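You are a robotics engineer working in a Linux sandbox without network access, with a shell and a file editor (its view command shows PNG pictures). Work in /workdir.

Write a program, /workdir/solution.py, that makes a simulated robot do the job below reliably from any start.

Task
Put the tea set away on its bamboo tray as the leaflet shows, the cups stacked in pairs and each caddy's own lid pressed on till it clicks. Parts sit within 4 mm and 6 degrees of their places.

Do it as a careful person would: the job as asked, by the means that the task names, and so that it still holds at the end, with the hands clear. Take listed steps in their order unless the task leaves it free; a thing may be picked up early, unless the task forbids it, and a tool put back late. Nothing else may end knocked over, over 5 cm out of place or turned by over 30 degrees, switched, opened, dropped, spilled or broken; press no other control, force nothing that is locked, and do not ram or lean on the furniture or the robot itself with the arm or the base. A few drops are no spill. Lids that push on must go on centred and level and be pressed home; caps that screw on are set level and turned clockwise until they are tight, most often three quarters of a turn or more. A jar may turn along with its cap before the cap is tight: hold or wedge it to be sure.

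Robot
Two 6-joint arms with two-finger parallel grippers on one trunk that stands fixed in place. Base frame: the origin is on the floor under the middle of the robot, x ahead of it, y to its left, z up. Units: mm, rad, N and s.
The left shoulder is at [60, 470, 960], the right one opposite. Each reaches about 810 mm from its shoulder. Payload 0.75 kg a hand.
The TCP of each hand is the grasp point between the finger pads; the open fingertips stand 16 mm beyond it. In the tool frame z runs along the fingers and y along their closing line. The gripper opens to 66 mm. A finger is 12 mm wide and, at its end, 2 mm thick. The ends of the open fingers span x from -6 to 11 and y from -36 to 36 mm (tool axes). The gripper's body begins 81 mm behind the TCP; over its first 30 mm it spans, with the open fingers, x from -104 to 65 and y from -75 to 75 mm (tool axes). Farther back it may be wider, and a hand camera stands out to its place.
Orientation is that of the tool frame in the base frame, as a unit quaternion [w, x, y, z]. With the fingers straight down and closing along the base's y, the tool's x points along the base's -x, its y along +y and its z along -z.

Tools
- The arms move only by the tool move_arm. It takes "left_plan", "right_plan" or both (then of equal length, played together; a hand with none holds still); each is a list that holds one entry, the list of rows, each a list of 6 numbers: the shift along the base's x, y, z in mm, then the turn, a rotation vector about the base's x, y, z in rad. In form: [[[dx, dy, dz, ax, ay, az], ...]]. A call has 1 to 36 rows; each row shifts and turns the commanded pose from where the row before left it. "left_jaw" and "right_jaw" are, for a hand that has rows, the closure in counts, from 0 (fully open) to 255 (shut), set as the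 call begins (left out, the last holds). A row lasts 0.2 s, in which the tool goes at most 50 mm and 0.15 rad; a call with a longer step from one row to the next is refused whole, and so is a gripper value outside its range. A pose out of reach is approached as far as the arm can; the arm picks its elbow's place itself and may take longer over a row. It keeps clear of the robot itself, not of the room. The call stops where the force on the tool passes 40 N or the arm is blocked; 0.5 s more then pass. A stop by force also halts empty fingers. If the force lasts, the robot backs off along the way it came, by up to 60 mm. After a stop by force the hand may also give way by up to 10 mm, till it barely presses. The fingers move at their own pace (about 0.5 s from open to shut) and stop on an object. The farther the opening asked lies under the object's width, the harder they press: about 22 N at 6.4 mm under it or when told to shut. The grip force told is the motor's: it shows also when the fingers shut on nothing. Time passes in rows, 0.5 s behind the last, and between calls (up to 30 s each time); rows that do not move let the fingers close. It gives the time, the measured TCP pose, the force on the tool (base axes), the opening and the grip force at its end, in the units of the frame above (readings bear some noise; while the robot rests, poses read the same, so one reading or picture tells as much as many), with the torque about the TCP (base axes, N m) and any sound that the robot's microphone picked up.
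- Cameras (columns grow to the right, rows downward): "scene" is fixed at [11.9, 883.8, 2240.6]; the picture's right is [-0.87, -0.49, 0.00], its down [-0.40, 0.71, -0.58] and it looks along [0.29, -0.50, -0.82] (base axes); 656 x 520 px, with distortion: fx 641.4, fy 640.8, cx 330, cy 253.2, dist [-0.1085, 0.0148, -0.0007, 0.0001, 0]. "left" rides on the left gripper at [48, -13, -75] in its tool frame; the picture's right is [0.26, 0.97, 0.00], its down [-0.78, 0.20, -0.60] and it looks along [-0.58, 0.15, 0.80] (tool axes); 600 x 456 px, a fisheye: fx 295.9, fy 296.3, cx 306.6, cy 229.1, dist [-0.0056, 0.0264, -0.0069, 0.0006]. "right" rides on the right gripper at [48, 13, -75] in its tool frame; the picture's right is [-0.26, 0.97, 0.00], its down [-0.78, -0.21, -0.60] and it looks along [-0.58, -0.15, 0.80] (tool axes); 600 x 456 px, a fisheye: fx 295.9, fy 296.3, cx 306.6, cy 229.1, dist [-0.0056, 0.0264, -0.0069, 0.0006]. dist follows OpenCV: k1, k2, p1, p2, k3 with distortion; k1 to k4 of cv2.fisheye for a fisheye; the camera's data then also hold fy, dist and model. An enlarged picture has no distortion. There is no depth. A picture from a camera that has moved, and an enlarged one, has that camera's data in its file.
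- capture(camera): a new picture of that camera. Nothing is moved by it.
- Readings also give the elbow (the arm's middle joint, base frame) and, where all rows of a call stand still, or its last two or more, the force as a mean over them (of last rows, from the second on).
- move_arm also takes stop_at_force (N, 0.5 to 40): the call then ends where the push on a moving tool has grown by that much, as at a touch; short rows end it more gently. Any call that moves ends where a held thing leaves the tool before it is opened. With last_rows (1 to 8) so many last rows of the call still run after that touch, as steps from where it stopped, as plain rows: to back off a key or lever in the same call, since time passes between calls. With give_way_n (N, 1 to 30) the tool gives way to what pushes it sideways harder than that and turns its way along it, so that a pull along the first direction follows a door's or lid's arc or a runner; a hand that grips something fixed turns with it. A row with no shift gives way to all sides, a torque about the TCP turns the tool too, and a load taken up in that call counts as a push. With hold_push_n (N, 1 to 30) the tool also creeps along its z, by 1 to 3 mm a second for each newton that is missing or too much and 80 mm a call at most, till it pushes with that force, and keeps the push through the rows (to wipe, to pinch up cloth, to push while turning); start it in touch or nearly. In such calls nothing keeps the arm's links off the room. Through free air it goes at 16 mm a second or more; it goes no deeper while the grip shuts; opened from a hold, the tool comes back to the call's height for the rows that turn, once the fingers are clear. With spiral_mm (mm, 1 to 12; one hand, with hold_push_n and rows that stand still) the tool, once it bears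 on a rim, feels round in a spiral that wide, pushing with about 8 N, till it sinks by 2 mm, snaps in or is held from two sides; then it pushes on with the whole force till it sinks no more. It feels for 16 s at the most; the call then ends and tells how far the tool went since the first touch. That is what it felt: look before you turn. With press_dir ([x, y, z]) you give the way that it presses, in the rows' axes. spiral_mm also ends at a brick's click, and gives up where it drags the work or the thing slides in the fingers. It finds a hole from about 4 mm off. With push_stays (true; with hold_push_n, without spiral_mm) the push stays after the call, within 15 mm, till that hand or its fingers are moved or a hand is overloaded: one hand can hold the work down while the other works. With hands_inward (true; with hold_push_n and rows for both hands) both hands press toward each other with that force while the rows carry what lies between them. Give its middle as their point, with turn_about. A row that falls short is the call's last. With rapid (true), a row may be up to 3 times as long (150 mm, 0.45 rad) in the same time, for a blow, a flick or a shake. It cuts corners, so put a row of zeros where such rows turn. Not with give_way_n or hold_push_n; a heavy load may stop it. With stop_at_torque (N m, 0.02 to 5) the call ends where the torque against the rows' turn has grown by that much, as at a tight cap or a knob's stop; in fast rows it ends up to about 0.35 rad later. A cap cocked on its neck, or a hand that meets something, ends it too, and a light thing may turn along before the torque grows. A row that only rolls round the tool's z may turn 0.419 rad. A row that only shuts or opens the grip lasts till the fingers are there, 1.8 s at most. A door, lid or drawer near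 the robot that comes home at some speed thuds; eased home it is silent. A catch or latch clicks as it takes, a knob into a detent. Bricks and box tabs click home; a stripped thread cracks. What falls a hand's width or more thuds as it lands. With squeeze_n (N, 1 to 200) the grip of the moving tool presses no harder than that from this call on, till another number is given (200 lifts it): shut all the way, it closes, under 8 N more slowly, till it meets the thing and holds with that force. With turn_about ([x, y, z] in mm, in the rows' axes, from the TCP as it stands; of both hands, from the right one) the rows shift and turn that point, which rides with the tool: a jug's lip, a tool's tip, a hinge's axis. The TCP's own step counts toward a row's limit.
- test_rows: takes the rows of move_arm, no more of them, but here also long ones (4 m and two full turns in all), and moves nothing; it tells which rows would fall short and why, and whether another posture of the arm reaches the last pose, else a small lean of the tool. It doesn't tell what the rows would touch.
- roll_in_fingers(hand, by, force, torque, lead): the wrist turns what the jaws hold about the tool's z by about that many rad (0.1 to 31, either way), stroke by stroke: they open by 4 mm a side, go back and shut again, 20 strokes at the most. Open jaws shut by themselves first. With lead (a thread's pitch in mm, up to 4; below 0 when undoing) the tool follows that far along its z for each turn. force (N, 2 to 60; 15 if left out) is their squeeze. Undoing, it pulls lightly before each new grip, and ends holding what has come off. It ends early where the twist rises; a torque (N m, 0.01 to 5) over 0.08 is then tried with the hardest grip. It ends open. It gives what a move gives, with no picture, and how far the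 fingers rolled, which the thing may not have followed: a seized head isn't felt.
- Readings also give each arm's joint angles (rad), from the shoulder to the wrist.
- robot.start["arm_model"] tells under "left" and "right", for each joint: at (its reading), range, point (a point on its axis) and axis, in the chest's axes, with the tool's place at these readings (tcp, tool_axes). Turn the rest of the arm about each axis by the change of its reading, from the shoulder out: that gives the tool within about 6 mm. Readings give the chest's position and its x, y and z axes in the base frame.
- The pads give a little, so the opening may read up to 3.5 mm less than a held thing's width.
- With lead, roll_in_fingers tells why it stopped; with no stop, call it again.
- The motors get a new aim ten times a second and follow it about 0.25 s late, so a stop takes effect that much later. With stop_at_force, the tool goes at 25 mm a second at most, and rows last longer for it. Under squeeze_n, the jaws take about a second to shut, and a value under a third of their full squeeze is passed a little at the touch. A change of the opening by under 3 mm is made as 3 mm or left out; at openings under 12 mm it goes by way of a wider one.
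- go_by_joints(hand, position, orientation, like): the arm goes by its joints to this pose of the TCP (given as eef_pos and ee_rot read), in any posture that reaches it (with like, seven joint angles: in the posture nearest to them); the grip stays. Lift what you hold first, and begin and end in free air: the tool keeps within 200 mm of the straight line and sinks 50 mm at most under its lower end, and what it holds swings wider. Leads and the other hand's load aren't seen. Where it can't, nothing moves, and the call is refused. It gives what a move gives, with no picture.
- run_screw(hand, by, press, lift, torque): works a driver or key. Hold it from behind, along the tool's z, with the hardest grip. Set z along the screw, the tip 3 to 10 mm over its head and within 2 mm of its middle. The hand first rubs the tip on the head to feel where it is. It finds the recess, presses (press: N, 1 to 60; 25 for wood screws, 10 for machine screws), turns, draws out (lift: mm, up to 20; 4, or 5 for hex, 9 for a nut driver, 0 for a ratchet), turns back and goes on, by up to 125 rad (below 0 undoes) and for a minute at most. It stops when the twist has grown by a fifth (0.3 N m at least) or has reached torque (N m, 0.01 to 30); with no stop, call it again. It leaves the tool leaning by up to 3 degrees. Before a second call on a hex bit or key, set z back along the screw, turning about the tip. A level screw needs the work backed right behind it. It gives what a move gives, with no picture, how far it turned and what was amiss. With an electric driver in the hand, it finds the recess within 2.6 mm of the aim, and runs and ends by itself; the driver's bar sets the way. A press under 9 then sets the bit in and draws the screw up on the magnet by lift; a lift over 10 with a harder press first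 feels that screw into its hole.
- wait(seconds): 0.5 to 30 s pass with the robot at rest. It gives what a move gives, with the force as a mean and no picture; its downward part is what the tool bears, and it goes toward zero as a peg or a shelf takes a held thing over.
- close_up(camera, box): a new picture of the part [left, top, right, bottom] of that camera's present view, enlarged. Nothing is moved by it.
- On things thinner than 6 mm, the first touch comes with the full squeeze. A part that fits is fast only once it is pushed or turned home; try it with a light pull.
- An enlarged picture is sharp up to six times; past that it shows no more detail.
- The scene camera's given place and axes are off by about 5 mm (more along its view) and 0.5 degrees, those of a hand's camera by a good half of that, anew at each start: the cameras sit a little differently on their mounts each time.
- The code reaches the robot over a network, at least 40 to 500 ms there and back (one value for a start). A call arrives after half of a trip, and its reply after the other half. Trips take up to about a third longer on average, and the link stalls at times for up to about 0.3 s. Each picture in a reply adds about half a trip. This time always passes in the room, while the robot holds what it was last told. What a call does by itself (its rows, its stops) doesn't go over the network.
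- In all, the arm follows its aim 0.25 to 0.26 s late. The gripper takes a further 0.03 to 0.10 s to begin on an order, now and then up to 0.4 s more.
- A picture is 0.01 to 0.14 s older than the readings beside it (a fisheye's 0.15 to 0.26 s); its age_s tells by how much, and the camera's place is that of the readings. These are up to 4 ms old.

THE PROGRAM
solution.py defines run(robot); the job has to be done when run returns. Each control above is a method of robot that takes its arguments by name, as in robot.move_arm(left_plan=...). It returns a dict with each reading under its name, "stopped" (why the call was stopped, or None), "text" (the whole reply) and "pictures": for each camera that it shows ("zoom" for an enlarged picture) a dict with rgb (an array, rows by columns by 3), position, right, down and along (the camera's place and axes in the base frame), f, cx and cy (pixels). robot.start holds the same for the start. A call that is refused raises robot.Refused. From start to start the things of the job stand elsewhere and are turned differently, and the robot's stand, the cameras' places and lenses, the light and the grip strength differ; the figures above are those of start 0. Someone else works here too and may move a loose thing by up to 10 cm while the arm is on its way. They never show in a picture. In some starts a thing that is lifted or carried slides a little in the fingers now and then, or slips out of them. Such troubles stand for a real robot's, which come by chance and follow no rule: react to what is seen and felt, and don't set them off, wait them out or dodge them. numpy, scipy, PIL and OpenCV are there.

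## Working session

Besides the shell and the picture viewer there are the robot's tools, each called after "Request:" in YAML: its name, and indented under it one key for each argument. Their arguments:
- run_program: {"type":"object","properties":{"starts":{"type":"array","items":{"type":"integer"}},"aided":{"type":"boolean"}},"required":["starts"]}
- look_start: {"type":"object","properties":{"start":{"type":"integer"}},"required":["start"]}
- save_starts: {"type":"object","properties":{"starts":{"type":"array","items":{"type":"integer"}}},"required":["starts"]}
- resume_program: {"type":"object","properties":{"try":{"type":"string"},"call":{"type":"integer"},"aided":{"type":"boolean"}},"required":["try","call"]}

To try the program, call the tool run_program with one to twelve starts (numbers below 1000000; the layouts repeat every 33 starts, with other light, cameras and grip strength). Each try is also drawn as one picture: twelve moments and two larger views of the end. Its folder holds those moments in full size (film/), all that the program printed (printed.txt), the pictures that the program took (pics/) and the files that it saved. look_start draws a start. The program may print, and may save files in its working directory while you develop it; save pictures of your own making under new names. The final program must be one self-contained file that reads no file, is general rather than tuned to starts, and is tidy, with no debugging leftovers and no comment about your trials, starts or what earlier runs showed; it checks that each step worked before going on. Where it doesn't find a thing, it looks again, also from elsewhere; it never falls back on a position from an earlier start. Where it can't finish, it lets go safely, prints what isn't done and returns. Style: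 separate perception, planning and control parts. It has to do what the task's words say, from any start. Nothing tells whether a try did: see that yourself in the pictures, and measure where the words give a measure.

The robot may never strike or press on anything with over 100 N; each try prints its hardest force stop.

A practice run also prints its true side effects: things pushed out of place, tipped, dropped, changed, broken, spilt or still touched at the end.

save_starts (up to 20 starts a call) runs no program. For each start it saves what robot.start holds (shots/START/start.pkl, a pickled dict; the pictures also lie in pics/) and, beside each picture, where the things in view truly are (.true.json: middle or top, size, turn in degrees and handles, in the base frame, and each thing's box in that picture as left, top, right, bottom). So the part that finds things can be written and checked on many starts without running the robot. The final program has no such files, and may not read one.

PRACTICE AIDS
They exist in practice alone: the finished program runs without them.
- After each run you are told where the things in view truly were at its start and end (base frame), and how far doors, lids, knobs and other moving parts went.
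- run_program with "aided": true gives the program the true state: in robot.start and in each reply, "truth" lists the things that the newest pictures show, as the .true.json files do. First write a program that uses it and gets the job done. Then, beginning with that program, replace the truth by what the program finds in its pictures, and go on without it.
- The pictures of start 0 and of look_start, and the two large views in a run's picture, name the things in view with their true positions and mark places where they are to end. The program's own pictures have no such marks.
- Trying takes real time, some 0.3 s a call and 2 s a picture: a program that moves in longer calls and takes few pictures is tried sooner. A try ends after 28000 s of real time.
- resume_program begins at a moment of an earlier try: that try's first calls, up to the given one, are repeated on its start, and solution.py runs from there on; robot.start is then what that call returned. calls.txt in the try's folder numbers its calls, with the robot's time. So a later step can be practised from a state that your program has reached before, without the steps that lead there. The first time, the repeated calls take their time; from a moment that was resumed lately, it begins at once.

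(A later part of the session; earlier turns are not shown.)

```bash
cd /workdir && ls && cat mk.sh && wc -l src/*.py
```

```text
bak
dev
mk.sh
pics
runs
shots
solution.py
src
start0
view
#!/bin/sh
cd /workdir; python - "$@" <<'PY'
import glob,sys
parts=[open(f).read().strip('\n') for f in sorted(glob.glob('src/*.py'))]+[open('dev/%s.py'%a).read().strip('\n') for a in sys.argv[1:]]
open('solution.py','w').write('\n\n\n'.join(parts)+'\n')
PY
python -c "import ast;ast.parse(open('solution.py').read())"
   107 src/00_head.py
   278 src/10_shapes.py
   120 src/15_kin.py
   268 src/20_vision.py
    99 src/25_find.py
   120 src/26_parts.py
    65 src/27_clutter.py
    33 src/28_obstacles.py
    48 src/28_strays.py
   148 src/29_world.py
    75 src/30_plan.py
   256 src/32_grasp.py
    84 src/34_route.py
   150 src/40_control.py
   520 src/50_task.py
  2371 total
```

```bash
cd /workdir && cat src/50_task.py
```

```text
class GivenUp(Exception):
    """The job cannot go on."""


class Mishap(Exception):
    """Something is not where or how it should be."""


def note(*values):
    pass


MOST_MISHAPS = 16
FINGER_STANDOFF = 4.0   # how far the fingertip stays from a wall that the finger pulls on, less what the arm gives
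OUTWARD_DRIFT = 0.3  # how far the soft arm strays from its shoulder while it lowers a part
PRESS_FORCES = (6, 10, 14, 18, 22, 26, 30, 34)
STRANGE = 500       # so many square mm of something unknown beside a part or a free spot call for a new look


class Job:
    def __init__(self, robot):
        self.arms = {hand: Arm(robot, hand) for hand in HANDS}
        self.models = {hand: arm.model for hand, arm in self.arms.items()}
        self.calibration = Calibration(self.models)
        self.random = np.random.default_rng(0)
        self.world = World()
        self.doubted = set()    # the parts beside which something unknown was seen

    # Getting about

    def travel(self, arm, end, **options):
        """Moves the hand, and the part that it holds, over everything to a pose."""
        balls = np.vstack([hand_balls(arm.hand, WIDEST), *([part_balls(arm.load)] if arm.load else [])])
        obstacles = Obstacles([]) if self.world.tray is None else self.world.obstacles()
        arm.move(plan_route(arm.model, arm.tool, end, balls, obstacles), 35 if arm.load else 45, **options)

    def park(self, arm):
        if np.linalg.norm(arm.parked_pose()[:3, 3] - arm.tool[:3, 3]) > 40:
            self.travel(arm, arm.parked_pose(), opening=WIDEST)

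    def take(self, hand):
        """The arm of this hand, with the other one out of its way."""
        self.park(self.arms[HANDS[hand == "left"]])
        return self.arms[hand]

    # Taking stock

    def sight_tray(self, picture):
        """Adds the picture to the calibration if it shows the tray well."""
        calibration, hand = self.calibration, picture.model.hand
        if hand in [sighting[0] for sighting in calibration.sightings]:
            doubt = 2 * calibration.doubt(hand, picture.q) + spread(2, 0.6 * DEG)
            fit = fit_pose(picture, [Body(TRAY, calibration.tray)], [], doubt)
        else:
            fit = find_tray(picture, self.world)
        if fit.support > 0.72 and fit.count > 200:
            calibration.add(picture, fit)
            picture.place()
            return True
        return False

    def calibrate(self, hand):
        """Looks over one side of the table and calibrates that arm on the tray. Returns the pictures."""
        arm, pictures, sightings = self.take(hand), [], 0
        for random in (None, self.random, self.random):
            for tool in lookouts(hand, random) if not sightings else ():
                arm.move([tool], 45)
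                pictures.append(arm.look())
                sightings += self.sight_tray(pictures[-1])
        if not sightings:
            raise GivenUp("the tray was not found")
        for _ in range(7):
            tool = telling_view(self.calibration, pictures[-1], self.random)
            if tool is not None:
                arm.move([tool], 45)
                pictures.append(arm.look())
                self.sight_tray(pictures[-1])
        return pictures

    def look_around(self, everywhere):
        """Pictures of the tray from both hands, and of the whole table if asked."""
        pictures = []
        for hand in sorted(HANDS, key=lambda hand: -self.arms[hand].tool[0, 3]):
            arm = self.take(hand)
            for tool in tray_views(arm.model, self.world, self.random) + lookouts(hand, self.random) * everywhere:
                self.travel(arm, tool, opening=WIDEST)
                pictures.append(arm.look())
        return pictures

    def review_tray(self, everywhere):
        """Finds the tray and what is seated on it anew. Returns the pictures."""
        world = self.world
        for _ in range(3):
            pictures = self.look_around(everywhere)
            aligned = align_on_tray(pictures, world)
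            if len(aligned) > 1:
                review_seats(aligned, world)
                return pictures
            fit = max((find_tray(picture, world) for picture in pictures), key=lambda fit: fit.support * (fit.count > 200))
            if fit.support > 0.42:
                world.tray = levelled(fit.pose)
        raise GivenUp("the tray was not found again")

    def identify(self, place, pictures):
        """Looks at a place from close by and notes the missing part that lies there, if any."""
        world = self.world
        world.taken = [Body(STRANGER, make_pose(place - 30 * UP))]
        for hand in sorted(HANDS, key=lambda hand: -self.arms[hand].tool[0, 3]):
            for tool in close_views(self.models[hand], place, world.obstacles(), self.random):
                self.travel(self.take(hand), tool, opening=WIDEST)
                pictures.append(self.arms[hand].look())
        shapes, world.taken = dict.fromkeys(PARTS[name] for name in world.missing()), []
        body, evidence, support = max((find_stray(pictures, shape, place, world.bodies()) for shape in shapes), key=lambda found: found[1])
        note("stray", pictures, [body], world.bodies(), place.round(), middle_of(body).round(), body.pose[:3, 2].round(2), evidence, support)
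        if support > 0.42:
            world.enter(body)

    def find_strays(self, pictures, before):
        """Searches for the parts that no longer stand where they stood before; they may have fallen anywhere."""
        world = self.world
        moved = [body for body in world.loose.values() if not any(
            old.shape is body.shape and np.linalg.norm(old.position - body.position) < 8 for old in before)]
        world.loose = {name: body for name, body in world.loose.items() if body not in moved}
        if world.missing():
            shapes = [PARTS[name] for name in world.missing()]
            seats = [Body(PARTS[name], world.tray @ world.seat(name)) for name in world.open_seats() if PARTS[name] in shapes]
            for place in [*map(middle_of, moved), *odd_places(pictures, world.bodies(), world.first_clutter), *map(middle_of, seats)]:
                if world.missing() and all(np.linalg.norm(middle_of(body) - place) > 30 for body in world.loose.values()):
                    self.identify(place, pictures)

    def take_stock(self):
        """Finds the tray, the loose parts and the clutter, and looks again from elsewhere while parts are missing."""
        world, before = self.world, [body for body in self.world.loose.values() if stands(body)]
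        if world.tray is None:
            pictures = [picture for hand in HANDS[::-1] for picture in self.calibrate(hand)]
            for picture in pictures:
                picture.place()
            world.tray = world.first_tray = self.calibration.tray
        else:
            pictures = self.review_tray(everywhere=True)
        for again in (True, True, False):
            wanted = [name for name in PARTS if name not in world.seated]
            world.loose, world.taken = find_parts(pictures, wanted, world.on_tray()), []
            world.clutter = Clutter(pictures, world.bodies())
            if world.first_clutter:
                self.find_strays(pictures, before)
                world.clutter = Clutter(pictures, world.bodies())
            note("stock", pictures, world.bodies(), world.missing())
            if not world.missing() or not again:
                break
            pictures += self.review_tray(everywhere=True)
        world.first_clutter = world.first_clutter or world.clutter
        world.clicked -= set(world.loose)

    # Looking closely

    def locate(self, arm, body, doubt):
        """The loose part as a new picture shows it."""
        picture, others = arm.look(), self.world.bodies(body.name)
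        fit = fit_loose(picture, body, others, doubt)
        found = body.at(levelled(fit.pose, fit.pose[2, 3]) if stands(body) else fit.pose)
        strange = strange_area(picture, found.position, 70, [found, *others], self.world.clutter)
        note("locate", picture, [body.at(fit.pose)], others, fit, difference(found.pose, body.pose), strange)
        if fit.support < 0.36:
            raise Mishap(f"the {body.name} is not where it was")
        if strange > STRANGE and body.name not in self.doubted:
            self.doubted.add(body.name)
            raise Mishap(f"something new stands beside the {body.name}")
        return found

    def check_load(self, arm, picture):
        """Measures how the held part sits in the fingers. Returns by how much it has moved there."""
        if not arm.holds():
            raise Mishap(f"the {arm.load.name} is not in the fingers")
        load, fit = arm.load, fit_held(picture, arm.load, self.world.bodies())
        note("in hand", picture, [load.at(fit.pose)], self.world.bodies(), fit, difference(fit.pose, picture.tool @ load.pose))
        if fit.support < 0.28:
            raise Mishap(f"the {load.name} has shifted in the fingers")
        arm.load = load.at(inverse(picture.tool) @ fit.pose)
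        return np.linalg.norm(difference(arm.load.pose, load.pose) * [1, 1, 1, 20, 20, 20])

    def check_tray(self, arm, picture):
        """The tray's pose as this picture has it."""
        world = self.world
        others = [*world.loose.values(), *([arm.load.at(picture.tool @ arm.load.pose)] if arm.load else [])]
        doubt = 2 * self.calibration.doubt(arm.hand, picture.q) + spread((1.5, 1.5, 0.3), (0.001, 0.001, 0.01))
        fit = fit_pose(picture, world.on_tray(), others, doubt)
        note("tray", picture, world.on_tray(fit.pose), others, fit, difference(fit.pose, world.tray))
        if fit.support < 0.3:
            raise Mishap("the tray is not where it was")
        world.tray = levelled(fit.pose)
        return fit.pose

    def check_base(self, arm, picture, tray, name):
        """Measures where the mouth of a seated part is; it has some play in its seat."""
        world, mouth = self.world, UP * PARTS[name].height
        others = [body for body in world.on_tray(tray) if body.name != name] + [arm.load.at(picture.tool @ arm.load.pose)]
        fit = fit_pose(picture, [Body(PARTS[name], tray @ world.seated[name], name)], others,
                       spread((1, 1, 0.2), (0.003, 0.003, 1e-4)), wide=False)
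        shift = (apply(inverse(tray) @ fit.pose, mouth) - apply(world.seated[name], mouth)) * [1, 1, 0]
        note("base", picture, [Body(PARTS[name], fit.pose, name)], others, fit, shift.round(1))
        if fit.support > 0.35 and fit.count > 40:
            world.seated[name] = make_pose(shift) @ world.seated[name]

    def check_seat(self, arm, name):
        """Whether a new picture shows the part in its seat. Its place is noted either way."""
        world, picture = self.world, arm.look()
        tray, seat = self.check_tray(arm, picture), world.seat(name)
        others = [body for body in world.on_tray(tray) if body.name != name]
        fit = fit_seated(picture, Body(PARTS[name], tray @ world.seated.pop(name), name), others)
        found = inverse(tray) @ fit.pose
        note("seated", picture, [Body(PARTS[name], fit.pose, name)], others, fit, difference(found, seat), tilt_of(found) / DEG)
        if fit.support < 0.33:
            raise Mishap(f"the {name} does not show in its seat")
        if name in world.clicked or sits_right(name, found, seat):
            world.seated[name] = levelled(found, seat[2, 3])
        else:
            world.loose[name] = Body(PARTS[name], fit.pose, name)
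        return name in world.seated

    # Handling

    def pick(self, name, transfer):
        """Grasps a part and lifts it. Returns whether it is held as the transfer was planned."""
        arm, planned = self.take(transfer.hand), self.world.loose[name]
        shape = planned.shape

        def grasp(body, height):
            return backed(body.pose @ transfer.grasp, height)

        self.travel(arm, viewing_pose(arm.model, planned, grasp(planned, 0), self.world.obstacles()), opening=shape.grip[2])
        self.world.loose[name] = body = self.locate(arm, planned, 5)
        change = difference(body.pose, planned.pose)
        if np.hypot(*change[:2]) > 8 or np.linalg.norm(change[3:]) > 8 * DEG:
            return False
        over = top_of(body) - apply(grasp(body, 0), FINGERTIP)[2] + 8
        if abs(lean_of(arm.tool) - lean_of(grasp(body, 0))) > 15 * DEG:
            self.travel(arm, grasp(body, over + 15))
        arm.move([grasp(body, over)], 15)
        arm.settle(grasp(body, over), aside=1.2, height=3)
        body = self.locate(arm, body, 2)
        arm.move([grasp(body, 2)], 8)
        arm.settle(grasp(body, 0), aside=1.0, height=1.0)
        note("grasp", arm, difference(arm.tool, grasp(body, 0)))
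        arm.grip(body)
        note("closed", arm.opening, arm.reply[arm.hand + "_grasp_force"])
        del self.world.loose[name]
        if not arm.holds():
            raise Mishap(f"the fingers did not close on the {name}")
        arm.rise(25 if body.position[2] < TABLE_Z + 5 else 40)
        if self.check_load(arm, arm.look()) > 7:
            self.set_aside(arm)
        return arm.load is not None

    def lower(self, arm, goal, allowed):
        """Lowers the held part to the goal, bearing down lightly if it stays short by more than is allowed."""
        arm.move([lifted(goal @ inverse(arm.load.pose), -0.5)], 5, free=False)
        note("lowered", arm, difference(arm.tool @ arm.load.pose, goal))
        for force in (2, 4, 6):
            if difference(arm.tool @ arm.load.pose, goal)[2] > allowed:
                arm.bear_down(force, apply(arm.tool, arm.load.position), arm.q)
                note("borne", arm, force, difference(arm.tool @ arm.load.pose, goal))
        arm.relax()

    def let_go(self, arm):
        """Opens the fingers and lifts them clear of the part, to where the camera sees it."""
        body, arm.load = arm.load.at(arm.tool @ arm.load.pose), None
        arm.set_opening(body.shape.grip[1] + RELEASE)
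        arm.rise(max(top_of(body) - apply(arm.tool, FINGERTIP)[2], 0) + 25)
        if not -25 * DEG < lean_of(arm.tool) < 27 * DEG:
            self.world.taken.append(body)
            self.travel(arm, viewing_pose(arm.model, body, arm.tool, self.world.obstacles()))
            self.world.taken.remove(body)

    def put_down(self, arm, goal, careful=True):
        """Sets the held part on the table. Returns False if the spot turns out not to be free."""
        world = self.world
        if np.linalg.norm(difference(goal, arm.tool @ arm.load.pose) * [1, 1, 0, 60, 60, 60]) > 15:
            self.travel(arm, lifted(goal @ inverse(arm.load.pose), 65))
            picture = arm.look()
            known = [arm.load.at(picture.tool @ arm.load.pose), *world.bodies()]
            strange = strange_area(picture, middle_of(arm.load.at(goal)), 50, known, world.clutter)
            note("spot", picture, known[:1], known[1:], strange)
            if strange > STRANGE and len(world.taken) < 3:
                world.taken.append(Body(STRANGER, levelled(goal)))
                return False
            if careful:
                self.check_load(arm, picture)
        arm.move([lifted(goal @ inverse(arm.load.pose), 12)], 12)
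        if careful:
            self.check_load(arm, arm.look())
        self.lower(arm, lifted(goal, -0.5), 2.5)
        pose = arm.tool @ arm.load.pose
        body = arm.load.at(levelled(pose) if tilt_of(goal) < DEG else pose)
        self.let_go(arm)
        if careful:
            world.loose[body.name] = self.locate(arm, body, 2 if stands(body) else 5)
        return True

    def set_aside(self, arm, careful=True):
        """Sets the held part down on the nearest free spot."""
        while arm.load:
            goal = plan_set_down(arm.model, arm.load, arm.tool, self.world.obstacles())
            note("aside", arm.load.name, None if goal is None else goal[:3, 3].round())
            if goal is None:
                raise GivenUp(f"there is no room to set the {arm.load.name} down")
            self.put_down(arm, goal, careful)

    def aim(self, arm, turn):
        """The pose at which the held part belongs, from a picture that shows it together with its seat."""
        world, picture, name = self.world, arm.look(), arm.load.name
        self.check_load(arm, picture)
        tray = self.check_tray(arm, picture)
        if SEATS[name].base:
            self.check_base(arm, picture, tray, SEATS[name].base)
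        else:
            tray = fit_recess(picture, name, tray, [*world.on_tray(tray)[1:], arm.load.at(picture.tool @ arm.load.pose)])
        goal = tray @ world.seat(name) @ turn
        tool, balls = goal @ inverse(arm.load.pose), hand_balls(arm.hand, PARTS[name].grip[1])
        note("aim", arm.model.leeway(tool), room(Obstacles(world.on_tray(tray)), tool, balls))
        if arm.model.leeway(tool) < -0.04 or room(Obstacles(world.on_tray(tray)), tool, balls) < -3.5:
            raise Mishap(f"the {name} has shifted too far to reach its seat")
        return goal

    def is_home(self, arm, goal):
        """Whether a new picture shows the held part level and all the way down; it may have swung in the fingers."""
        self.check_load(arm, arm.look())
        pose = arm.tool @ arm.load.pose
        note("home", difference(pose, goal), tilt_of(pose) / DEG)
        seat = SEATS[arm.load.name]
        return tilt_of(pose) < 4.5 * DEG and difference(pose, goal)[2] < max(4.5, seat.depth / 4) + seat.pressed

    def insert(self, arm, turn):
        """Lowers the held part into its seat; where it meets the rim or sticks, lifts it and aims anew."""
        name, seat = arm.load.name, SEATS[arm.load.name]
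        for attempt in range(10):
            goal = self.aim(arm, turn)
            aside = (attempt > 3) * np.array([np.cos(2.4 * attempt), np.sin(2.4 * attempt), 0])
            inward = about_z(bearing(arm.hand, goal[:3, 3])) @ [-OUTWARD_DRIFT, 0, 0]
            mouth = make_pose(aside + inward + seat.depth * UP) @ goal
            gap = 3 if attempt else 12
            arm.move([lifted(mouth @ inverse(arm.load.pose), gap + 1)], 6)
            arm.settle(lifted(mouth, gap), arm.load.pose, 0.5 if attempt else 1.0, 1.5 if attempt else 2.5)
            miss = difference(arm.tool @ arm.load.pose, lifted(mouth, gap))
            note("hover", arm, miss)
            if miss[2] > 5:
                raise Mishap(f"something is in the way of the {name}")
            if attempt:
                arm.move([lifted(mouth @ inverse(arm.load.pose), -6)], 3, free=False)
                miss = difference(arm.tool @ arm.load.pose, mouth)
                note("entered", arm, miss)
                if miss[2] < -2.5:
                    self.lower(arm, goal, 2.5 + seat.pressed)
                    if self.is_home(arm, goal):
                        return
                arm.move([lifted(arm.tool, 14 - difference(arm.tool @ arm.load.pose, mouth)[2])], 5, free=False)
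        raise Mishap(f"the {name} does not go into its seat")

    def put_in(self, arm, goal):
        """Sets the held part in its seat and checks that it sits there."""
        name, seat = arm.load.name, SEATS[arm.load.name]
        turn = upright(0, 0, 0, (yaw_of(goal) - yaw_of(self.world.tray @ self.world.seat(name))) * (not seat.shape.directed))
        self.travel(arm, lifted(goal @ inverse(arm.load.pose), seat.depth + 30))
        arm.heard = ""
        self.insert(arm, turn)
        self.let_go(arm)
        self.world.seated[name] = self.world.seat(name) @ turn
        if seat.pressed and "snap" in arm.heard:
            self.world.clicked.add(name)
        self.check_seat(arm, name)

    def press(self, name):
        """Presses on the middle of a lid with the shut fingertips, harder and harder, till it clicks."""
        world = self.world
        hand, tool = pressing_pose(self.models, apply(world.tray @ world.seated[name], UP * PARTS[name].height))
        if hand is None:
            raise GivenUp(f"no hand can press the {name}")
        arm, tip = self.take(hand), make_pose(FINGERTIP)
        self.travel(arm, lifted(tool, 30), opening=50)
        if not self.check_seat(arm, name):
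            return
        top = apply(self.check_tray(arm, arm.look()) @ world.seated[name], UP * PARTS[name].height)
        touch = make_pose(top, tool[:3, :3])
        arm.move([lifted(touch @ inverse(tip), 9)], 5, opening=0)
        arm.settle(lifted(touch, 8), tip, 1.0)
        arm.move([lifted(touch @ inverse(tip), -2)], 3, free=False)
        rest, point, arm.heard = arm.q, apply(arm.tool, FINGERTIP), ""
        for force in PRESS_FORCES:
            arm.bear_down(force, point, rest)
            gone = apply(arm.tool, FINGERTIP) - top
            note("press", arm, force, gone.round(1), arm.reply[hand + "_wrist_force"])
            if "snap" in arm.heard or np.hypot(*gone[:2]) > 8:
                break
        if "snap" in arm.heard:
            world.clicked.add(name)
        arm.relax()
        arm.rise(35)
        arm.set_opening(50)
        self.check_seat(arm, name)

    def pull_tray(self, hand, length):
        """Draws the tray toward a shoulder with the shut fingertips in one of its recesses."""
        world, arm, tip = self.world, self.take(hand), make_pose(FINGERTIP)
        axes = pressing_pose({hand: arm.model}, pull_on(world.tray, hand)[0])[1][:3, :3]
        self.travel(arm, make_pose(pull_on(world.tray, hand)[0] + 80 * UP, axes), opening=WIDEST)
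        middle, radius, way = pull_on(self.check_tray(arm, arm.look()), hand)

        def fingertip(along, up=0):
            return make_pose(middle + along * way + up * UP, axes)

        arm.move([fingertip(0, 30) @ inverse(tip)], 15, opening=0)
        arm.move([fingertip(0, 2) @ inverse(tip)], 6)
        arm.settle(fingertip(0), tip, 1.5, 1.5)
        arm.move([fingertip(radius - FINGER_STANDOFF + length) @ inverse(tip)], 4, free=False)
        note("pulled", arm, difference(arm.tool @ tip, fingertip(radius - FINGER_STANDOFF + length)), arm.reply[hand + "_wrist_force"])
        arm.move([fingertip(length + 5) @ inverse(tip)], 6, free=False)
        arm.rise(50)
        world.tray = pulled(world.tray, hand, length)
        expected = world.tray
        self.review_tray(everywhere=False)
        note("drawn", difference(world.tray, expected), difference(world.tray, world.first_tray))

    # The job

    def carry_out(self, name, transfer):
        note("plan", name, transfer)
        if transfer.hand is None:
            raise GivenUp(f"no hand can bring the {name} to its place")
        arm = self.arms[transfer.hand]
        if not self.pick(name, transfer):
            return
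        if transfer.to_seat:
            self.put_in(arm, transfer.goal)
        elif not self.put_down(arm, transfer.goal):
            self.set_aside(arm)

    def stand_up(self):
        """Stands the parts that have toppled or stick askew somewhere on the table, the highest first."""
        for _ in range(10):
            toppled = [body for body in self.world.loose.values() if not stands(body)]
            if not toppled:
                return
            body = max(toppled, key=top_of)
            self.carry_out(body.name, plan_righting(self.models, body, self.world.obstacles(body.name)))
        raise GivenUp("a toppled part could not be stood up")

    def make_room(self):
        """Moves the parts that no hand would get at once the tray fills up."""
        for _ in range(4):
            name, transfer = plan_rescue(self.models, self.world)
            if name is None:
                return
            self.carry_out(name, transfer)

    def put_away(self, name):
        world = self.world
        for _ in range(12):
            if name not in world.seated:
                if all(body.shape is not PARTS[name] for body in world.loose.values()):
                    raise GivenUp(f"the {name} was not found")
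                self.carry_out(name, choose_transfer(self.models, world, name))
            elif world.undone([name]):
                self.press(name)
            if not world.undone([name]):
                return
        raise GivenUp(f"the {name} could not be seated")

    def free_hands(self):
        """Sets down what is still held, opens the fingers and raises the hands."""
        for arm in self.arms.values():
            if arm.tool[2, 3] < TABLE_Z + 150 or arm.load:
                arm.relax()
                if arm.load and not arm.holds():
                    shape, arm.load = arm.load.shape, None
                    arm.set_opening(max(shape.grip[2], arm.opening))
                arm.rise(45)
                self.set_aside(arm, careful=False)

    def work(self):
        for mishaps in range(MOST_MISHAPS):
            try:
                if mishaps:
                    self.free_hands()
                self.take_stock()
                self.stand_up()
                for pull in plan_pulls(self.models, self.world):
                    self.pull_tray(*pull)
                self.make_room()
                for step in STEPS:
                    for name in step_order(self.models, self.world, self.world.undone(step)):
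                        self.put_away(name)
                self.review_tray(everywhere=False)
                if not self.world.undone():
                    return
            except (Mishap, Stopped) as trouble:
                print(f"Taking stock again: {trouble}")
                note("mishap", str(trouble))
        raise GivenUp("too much went wrong")

    def withdraw(self):
        """Leaves nothing in the fingers and takes both hands out of the way."""
        for _ in range(3):
            try:
                self.free_hands()
                for arm in self.arms.values():
                    self.park(arm)
                return
            except (Mishap, Stopped, GivenUp) as trouble:
                print(f"While withdrawing: {trouble}")


def run(robot):
    job = Job(robot)
    try:
        job.work()
    except (GivenUp, robot.Refused) as reason:
        print(f"Giving up: {reason}")
    job.withdraw()
    undone = job.world.undone()
    print(f"Not done: {', '.join(undone)}" if undone else "The tea set is put away.")
```

```bash
cd /workdir && cat src/00_head.py src/29_world.py src/28_strays.py src/28_obstacles.py src/27_clutter.py
```

```text
"""Puts the tea set away on its bamboo tray in the order of the leaflet.

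Units are mm, rad, N and s. A pose is a 4 x 4 matrix. The file has four parts:
shapes, perception, planning and control.
"""
import copy
import functools
import itertools
from dataclasses import dataclass, field

import cv2
import numpy as np
from scipy import ndimage
from scipy.spatial import ConvexHull
from scipy.spatial.transform import Rotation

TABLE_Z = 740.0
DEG = np.pi / 180
UP = np.array([0.0, 0.0, 1.0])


# ---------------------------------------------------------------- geometry

def unit(v):
    v = np.asarray(v, float)
    return v / np.maximum(np.linalg.norm(v, axis=-1, keepdims=True), 1e-12)


def wrap(angle):
    return (angle + np.pi) % (2 * np.pi) - np.pi


def rotation(vector):
    return Rotation.from_rotvec(vector).as_matrix()


def rotation_vector(matrix):
    return Rotation.from_matrix(matrix).as_rotvec()


def make_pose(position=(0, 0, 0), axes=None):
    pose = np.tile(np.eye(4), (*np.shape(position)[:-1], 1, 1))
    pose[..., :3, 3] = position
    if axes is not None:
        pose[..., :3, :3] = axes
    return pose


def upright(x, y, z, yaw=0.0):
    return make_pose((x, y, z), rotation(UP * yaw))


def inverse(pose):
    return make_pose(-pose[:3, :3].T @ pose[:3, 3], pose[:3, :3].T)


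def apply(pose, points):
    """The points moved by a pose, or by each of an array of poses."""
    shift = pose[:3, 3] if pose.ndim == 2 else pose[..., None, :3, 3]
    return np.asarray(points, float) @ np.swapaxes(pose[..., :3, :3], -1, -2) + shift


def nudged(pose, step):
    """The pose shifted by step[:3] and turned about its own origin by step[3:]."""
    return make_pose(pose[:3, 3] + step[:3], rotation(step[3:]) @ pose[:3, :3])


def lifted(pose, height):
    return make_pose(UP * height) @ pose


def difference(pose, other):
    """The step that nudges other onto pose."""
    return np.r_[pose[:3, 3] - other[:3, 3], rotation_vector(pose[:3, :3] @ other[:3, :3].T)]


def carried(lever):
    """The matrix that turns a pose step into the step of a pose carried along at this lever."""
    matrix = np.eye(6)
    matrix[:3, 3:] = np.cross(np.eye(3), lever).T
    return matrix


def turn_between(a, b):
    """The smallest rotation that takes direction a to direction b."""
    axis = np.cross(a, b)
    return rotation(unit(axis) * np.arctan2(np.linalg.norm(axis), np.dot(a, b)))


def yaw_of(pose):
    return np.arctan2(pose[1, 0] - pose[0, 1], pose[0, 0] + pose[1, 1])


def tilt_of(pose):
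    return np.arccos(np.clip(pose[2, 2], -1, 1))


def levelled(pose, z=TABLE_Z):
    """The pose set upright at this height."""
    return upright(*pose[:2, 3], z, yaw_of(pose))


def spread(shift, turn):
    """A covariance of pose steps from the standard deviations of shift and turn."""
    return np.diag(np.r_[np.broadcast_to(shift, 3), np.broadcast_to(turn, 3)] ** 2)


class World:
    """What is known of the table: the tray, the parts seated on it, the loose ones and the clutter."""

    def __init__(self, tray=None):
        self.tray, self.seated, self.loose, self.clutter = tray, {}, {}, None
        self.clicked = set()    # the lids that were heard to click
        self.taken = []         # spots on the cloth that turned out not to be free
        self.first_tray = self.first_clutter = None

    def undone(self, names=SEATS):
        return [name for name in names if name not in self.seated or SEATS[name].pressed and name not in self.clicked]

    def missing(self):
        return [name for name in PARTS if name not in self.seated and name not in self.loose]

    def open_seats(self):
        """The parts whose seats are empty and ready for them."""
        return [name for name, seat in SEATS.items() if name not in self.seated and seat.base in (None, *self.seated)]

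    def enter(self, body):
        """Notes a missing part that has turned up: in a seat that fits it, or loose."""
        on_tray = inverse(self.tray) @ body.pose
        names = [name for name in self.missing() if PARTS[name] is body.shape]
        for name in self.open_seats():
            if PARTS[name] is body.shape and sits_right(name, on_tray, self.seat(name)):
                self.swap_names(name, names[0])
                self.seated[name] = levelled(on_tray, self.seat(name)[2, 3])
                return
        self.loose[names[0]] = Body(body.shape, levelled(body.pose) if stands(body) else body.pose, names[0])

    def on_tray(self, tray=None):
        """The tray and the parts seated on it."""
        tray = self.tray if tray is None else tray
        return [Body(TRAY, tray, "tray"), *(Body(PARTS[name], tray @ pose, name) for name, pose in self.seated.items())]

    def bodies(self, without=None):
        return [body for body in [*self.on_tray(), *self.loose.values()] if body.name != without]

    def obstacles(self, without=None):
        return Obstacles(self.bodies(without) + self.taken, self.clutter)

    def seat(self, name):
        """The pose in the tray's frame at which a part belongs."""
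        seat = SEATS[name]
        if seat.base is None:
            return upright(*RECESSES[name][:2], seat.rise, seat.yaw)
        return upright(*(self.seated[seat.base][:3, 3] + seat.rise * UP))

    def swap_names(self, name, other):
        """Lets two loose parts of one shape trade names; one of the two may be missing."""
        renamed = {name: other, other: name}
        bodies = [Body(body.shape, body.pose, renamed.get(body.name, body.name)) for body in self.loose.values()]
        self.loose = {body.name: body for body in bodies}

    def ahead(self, name):
        """The world with every other seat filled, up to the end of this part's step."""
        later = copy.copy(self)
        later.seated = dict(self.seated)
        for step in STEPS:
            later.seated.update({other: later.seat(other) for other in self.undone(step) if other != name})
            if name in step:
                return later


def fit_either(picture, guesses, others):
    """The fit from the first of some guesses, each a body and its covariance, unless a later one is clearly better."""
    fits = [fit_pose(picture, [body], others, covariance) for body, covariance in guesses]
    return max(fits, key=lambda fit: fit.support + 0.07 * (fit is fits[0]))


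def turn_doubt(body, angle):
    """The covariance of a turn about the body's own axis, if that shows."""
    axis = np.r_[0, 0, 0, body.pose[:3, 2]]
    return np.outer(axis, axis) * angle ** 2 * body.shape.directed


def about_face(body):
    return body.at(body.pose @ upright(0, 0, 0, np.pi))


def fit_loose(picture, body, others, doubt):
    """The fit of a part that stands about where it was last seen."""
    covariance = spread((doubt, doubt, 1.5), 0.01 if stands(body) else 0.05) + turn_doubt(body, 3 * DEG)
    guesses = [body]
    if body.shape.directed and stands(body) and doubt > 3:
        turned = find_turn([picture], body.at(fit_pose(picture, [body], others, covariance).pose), others)
        guesses = sorted([turned, about_face(turned)], key=lambda guess: abs(difference(guess.pose, body.pose)[5]))
    return fit_either(picture, [(guess, covariance) for guess in guesses], others)


def fit_held(picture, load, others):
    """The fit of a part in the fingers; it may have slid down or swung about their closing line."""
    body = load.at(picture.tool @ load.pose)
    frame = carried(body.position - apply(picture.tool, PINCH)) @ np.kron(np.eye(2), picture.tool[:3, :3])
    snug, slack = (frame @ covariance @ frame.T + turn_doubt(body, 2 * DEG) for covariance in
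                   (spread((2, 1.2, 2), (0.02, 0.05, 0.02)), spread((4, 1.2, 4), (0.02, 0.2, 0.02))))
    slid = [(body.at(lifted(body.pose, -slide)), slack) for slide in (0, 8, 16, 24)]
    return fit_either(picture, [(body, snug), *slid, *[(about_face(body), snug)] * body.shape.directed], others)


def fit_seated(picture, body, others):
    """The fit of a part in its seat; it may be wedged there or stand on the rim."""
    snug, slack = (covariance + turn_doubt(body, 4 * DEG) for covariance in (spread(1.5, 0.02), spread(4, 0.15)))
    return fit_either(picture, [(body, snug), *((body.at(lifted(body.pose, rise)), slack) for rise in (3, 12))], others)


def fit_recess(picture, name, tray, others):
    """The tray's pose, shifted so that the mouth of one recess lies best on the picture."""
    x, y, radius = RECESSES[name]
    edges = visible_edges(picture, [Body(TRAY, tray)], others, 2.5).moved(inverse(tray))
    edges = edges[(np.hypot(*(edges.points[:, :2] - (x, y)).T) < radius + 2) & (edges.points[:, 2] > TRAY_TOP - 3)]
    if len(edges) < 20:
        return tray
    fit = refine(picture, edges, tray, tray, np.linalg.inv(spread((0.7, 0.7, 0.01), 1e-4)), (3, 2))
    return fit.pose if fit.support > 0.5 else tray


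def sits_right(name, pose, seat, share=0.8):
    """Whether a part at this pose is in its seat, to within this share of what is allowed."""
    miss = difference(pose, seat) / share
    return (np.hypot(*miss[:2]) < 4.2 and miss[2] < 4 + SEATS[name].pressed and tilt_of(pose) < share * 5.7 * DEG
            and (not PARTS[name].directed or abs(miss[5]) < 5.2 * DEG))


def align_on_tray(pictures, world):
    """Updates the tray's place. Returns the pictures that show it well, each put where it agrees with that place."""
    middle = world.tray[:3, 3]
    near = [picture for picture in pictures if picture.shows(picture.project(middle)) and picture.pixels_per_mm(middle) > 0.85]
    fits = {picture: fit_pose(picture, world.on_tray(), [], spread((5, 5, 2), (0.006, 0.006, 0.03))) for picture in near}
    note("align", [(round(fit.support, 2), fit.count) for fit in fits.values()])
    fits = {picture: fit for picture, fit in fits.items() if fit.support > 0.42 and fit.count > 300}
    if fits:
        world.tray = levelled(max(fits.values(), key=lambda fit: fit.support * fit.count).pose)
    for picture, fit in fits.items():
        picture.place(world.tray @ inverse(fit.pose) @ picture.pose)
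    return list(fits)


def review_seats(pictures, world):
    """Takes what aligned pictures no longer show in its seat off the list, from the top of each stack."""
    for name in reversed(list(world.seated)):
        if all(SEATS[other].base != name for other in world.seated):
            body = Body(PARTS[name], world.tray @ world.seated[name])
            others = [other for other in world.on_tray() if other.name != name]
            body, _, support = fit_across(best_pictures(pictures, body, others, 3), body, others, spread(1.5, 0.04))
            note("review", name, True, support, difference(inverse(world.tray) @ body.pose, world.seat(name)), tilt_of(body.pose) / DEG)
            if support < 0.3 or not sits_right(name, inverse(world.tray) @ body.pose, world.seat(name), 1):
                del world.seated[name]
def odd_places(pictures, known, clutter):
    """The middles of lumps, largest first, that the pictures show and that are neither known bodies nor this clutter."""
    grid, parts = clutter.grid, [body for body in known if body.shape is not TRAY]
    points = np.stack([grid.at(TABLE_Z + level) for level in np.arange(8, 75, grid.step)])
    odd = views = 0
    for picture in pictures:
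        colours, seen = picture.look_at(points, parts)
        over_tray = ~picture.look_at(points, known)[1]
        seen &= np.linalg.norm(grid.xy - picture.eye[:2], axis=-1) < 1.7 * (picture.eye[2] - points[..., 2])
        seen[seen] = clutter.in_plain_view(picture.eye, points[seen])
        odd, views = odd + (seen & ~is_cloth(colours) & ~(over_tray & is_bamboo(colours))), views + seen
    solid = (odd > 0.65 * views) & (views >= 2) & (clutter.inland > 0) & (Obstacles(known, clutter).clearance(points) > 0)
    bulk, places = ndimage.gaussian_filter(np.float32(solid), 2, mode="constant"), []
    while bulk.max() > 0.1 and len(places) < 5:
        distance = np.linalg.norm(points - points.reshape(-1, 3)[bulk.argmax()], axis=-1)
        places.append(points[solid & (distance < 36)].mean(0))
        bulk[distance < 50] = 0
    return places


def all_directions():
    """Axes whose z points every way, some 30 degrees apart."""
    return [about_z(heading) @ about_y(tilt) for tilt in np.arange(0, 181, 30) * DEG
            for heading in np.linspace(0, 2 * np.pi, max(1, round(12 * np.sin(tilt))), endpoint=False)]


def fit_across(pictures, body, others, covariance):
    """The body fitted to one picture after the other, the evidence that they give for it, and their mean support."""
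    for turn_first in (False, True)[not body.shape.directed:]:
        if turn_first and body.shape.directed:
            body, covariance = find_turn(pictures, body, others), covariance + turn_doubt(body, 3 * DEG)
        for picture in pictures[::-1]:
            fit = fit_pose(picture, [body], others, covariance + spread(0.8, 0.006), wide=False)
            body, covariance = body.at(fit.pose), fit.covariance
    fits = [fit_pose(picture, [body], others, spread(1.2, 0.01), wide=False) for picture in pictures]
    supports = [fit.support - 1.5 * wrong_colour(picture, body, others) for picture, fit in zip(pictures, fits)]
    return body, sum((support - 0.3) * fit.count for support, fit in zip(supports, fits)), np.mean(supports or 0)


def find_stray(pictures, shape, middle, others):
    """As fit_across, for a part that lies in any way about this middle."""
    guesses = [Body(shape, make_pose(middle - axes[:, 2] * shape.height / 2, axes)) for axes in all_directions()]
    pictures, found = best_pictures(pictures, guesses[0], others, 5), [(guesses[0], 0, 0)]
    for first in range(min(len(pictures), 2)):
        fits = [fit_pose(pictures[first], [guess], others, spread(7, 0.2)) for guess in guesses]
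        for fit in sorted(fits, key=lambda fit: (0.3 - fit.support) * fit.count)[:6]:
            found.append(fit_across(pictures[first:] + pictures[:first], Body(shape, fit.pose), others, fit.covariance))
    return max(found, key=lambda result: result[1] * (1.2 if tilt_of(result[0].pose) < 20 * DEG else 1))
FAR = 100.0     # what is farther off than this does not matter


def posts_of(body):
    """Upright cylinders that hold the body, each as x, y, top and radius."""
    if tilt_of(body.pose) < 15 * DEG:
        return [(*apply(body.pose, (x, 0, top)), radius) for x, radius, top in body.shape.posts]
    return [(*apply(body.pose, UP * z)[:2], top_of(body), body.shape.reach) for z in (0, body.shape.height)]


class Obstacles:
    """Tells how far points are from some bodies and from a map of heights."""

    def __init__(self, bodies, clutter=None):
        self.clutter = clutter
        self.trays = [inverse(body.pose) for body in bodies if body.shape is TRAY]
        self.posts = [post for body in bodies for post in posts_of(body)]

    def clearance(self, points):
        """The distance to the nearest obstacle, not counting the table; negative inside."""
        def beyond(aside, above):
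            return np.hypot(np.maximum(aside, 0), np.maximum(above, 0)) + np.minimum(np.maximum(aside, above), 0)

        least = np.full(points.shape[:-1], FAR) if self.clutter is None else np.minimum(self.clutter.clearance(points), FAR)
        least, (x, y, z) = least.ravel(), points.reshape(-1, 3).T.copy()
        for post_x, post_y, top, radius in self.posts:
            near = np.flatnonzero((np.abs(x - post_x) < radius + FAR) & (np.abs(y - post_y) < radius + FAR) & (z < top + FAR))
            least[near] = np.minimum(least[near], beyond(np.hypot(x[near] - post_x, y[near] - post_y) - radius, z[near] - top))
        for to_tray in self.trays:
            near = np.flatnonzero(z < TABLE_Z + TRAY_TOP + FAR)
            own = apply(to_tray, np.c_[x[near], y[near], z[near]])
            least[near] = np.minimum(least[near], beyond((np.abs(own[:, :2]) - TRAY_HALF).max(-1), own[:, 2] - TRAY_TOP))
        return least.reshape(points.shape[:-1])
class Clutter:
    """Whatever else stands on the cloth, as heights: a place is free where a picture shows the cloth through it."""
    LEVELS = np.arange(0, 161, 16)
    TALL = 300      # what no picture sees over is a leaflet, which leans away from the robot

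    def __init__(self, pictures, known):
        self.grid = grid = Grid(*WORKSPACE, 6)
        points = np.stack([grid.at(TABLE_Z + level) for level in self.LEVELS])
        cloth, others = 0, []
        for picture in pictures:
            colours, seen = picture.look_at(points, known)
            seen &= np.linalg.norm(grid.xy - picture.eye[:2], axis=-1) < 2.5 * (picture.eye[2] - points[..., 2])
            cloth = cloth + (seen & is_cloth(colours))
            others.append(seen & ~is_cloth(colours))
        free, explained = cloth > 0.1 * np.sum(others, 0), Obstacles(known).clearance(points[0]) < 12
        self.inland = self.cloth_depth(free[0], explained)
        hiding = 0
        for picture, other in zip(pictures, others):
            rays = points[1:4] - picture.eye
            behind = picture.eye + rays * (TABLE_Z - picture.eye[2]) / rays[..., 2:]
            hiding = hiding + (other[1:4] & free[0][grid.index(behind)])
        solid = np.zeros_like(free)
        solid[0], solid[1:4] = np.any(others, 0)[0] & (self.inland > 15), hiding >= 2
        solid &= ~free & ~explained
        begun = np.cumsum(ndimage.binary_opening(solid, np.ones((1, 2, 2))), 0) > 0
        ended = begun & free
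        heights = begun[-1] * np.where(ended.any(0), self.LEVELS[ended.argmax(0)], self.TALL)
        heights = ndimage.grey_closing(heights, 4)
        nearest = ndimage.distance_transform_edt(self.inland <= 27, return_indices=True)[1]
        heights = np.maximum(heights, ndimage.grey_opening(heights[tuple(nearest)], 9))
        leaning = heights == self.TALL
        self.heights = np.where(leaning, np.minimum(self.TALL, 60 + 2.2 * grid.step * np.cumsum(leaning, 0)), heights)
        levels = np.arange(0, self.TALL + 60, grid.step)
        self.distance = ndimage.distance_transform_edt(levels >= self.heights[..., None]) * grid.step

    def cloth_depth(self, bare, explained):
        """How far each place lies inside the rectangle of the cloth."""
        labels, _ = ndimage.label(ndimage.binary_opening(bare | explained))
        table = labels == np.bincount(labels[bare & (labels > 0)]).argmax()
        corners = cv2.boxPoints(cv2.minAreaRect(np.float32(np.argwhere(table & bare)[:, ::-1])))
        covered = cv2.fillConvexPoly(np.zeros(bare.shape, np.uint8), np.int32(corners.round()), 1)
        return ndimage.distance_transform_edt(np.pad(covered, 1))[1:-1, 1:-1] * self.grid.step

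    def clearance(self, points):
        cells = (points - [*self.grid.low, TABLE_Z]) / self.grid.step
        return ndimage.map_coordinates(self.distance, np.moveaxis(cells, -1, 0), order=1, mode="nearest") - 7

    def in_plain_view(self, eye, points):
        """Whether the lines of sight through these points run clear of the clutter and end on the cloth."""
        toward = (eye - points) / (eye[2] - points[..., 2:])
        ends = points - toward * (points[..., 2:] - TABLE_Z)
        clear = [self.clearance(ends + height * toward) > 4 for height in (0, 15, 30, 50, 70, 100, 140)]
        return np.all(clear, 0) & (self.inland[self.grid.index(ends)] > 15)


def strange_area(picture, centre, radius, known, clutter):
    """How much of the table round the centre, in square mm, shows neither cloth nor anything known."""
    grid = Grid(centre[:2] - radius, centre[:2] + radius, 3)
    points = grid.at(TABLE_Z)
    colours, seen = picture.look_at(points, known, sigma=1.5)
    toward = (picture.eye - points) / (picture.eye[2] - TABLE_Z)
    for height in (0, 15, 30, 50, 70):
        seen &= Obstacles(known).clearance(points + height * toward) > 4
    seen &= (np.linalg.norm(grid.xy - centre[:2], axis=-1) < radius) & clutter.in_plain_view(picture.eye, points)
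    return ndimage.binary_opening(seen & ~is_cloth(colours), np.ones((3, 3))).sum() * grid.step ** 2
```

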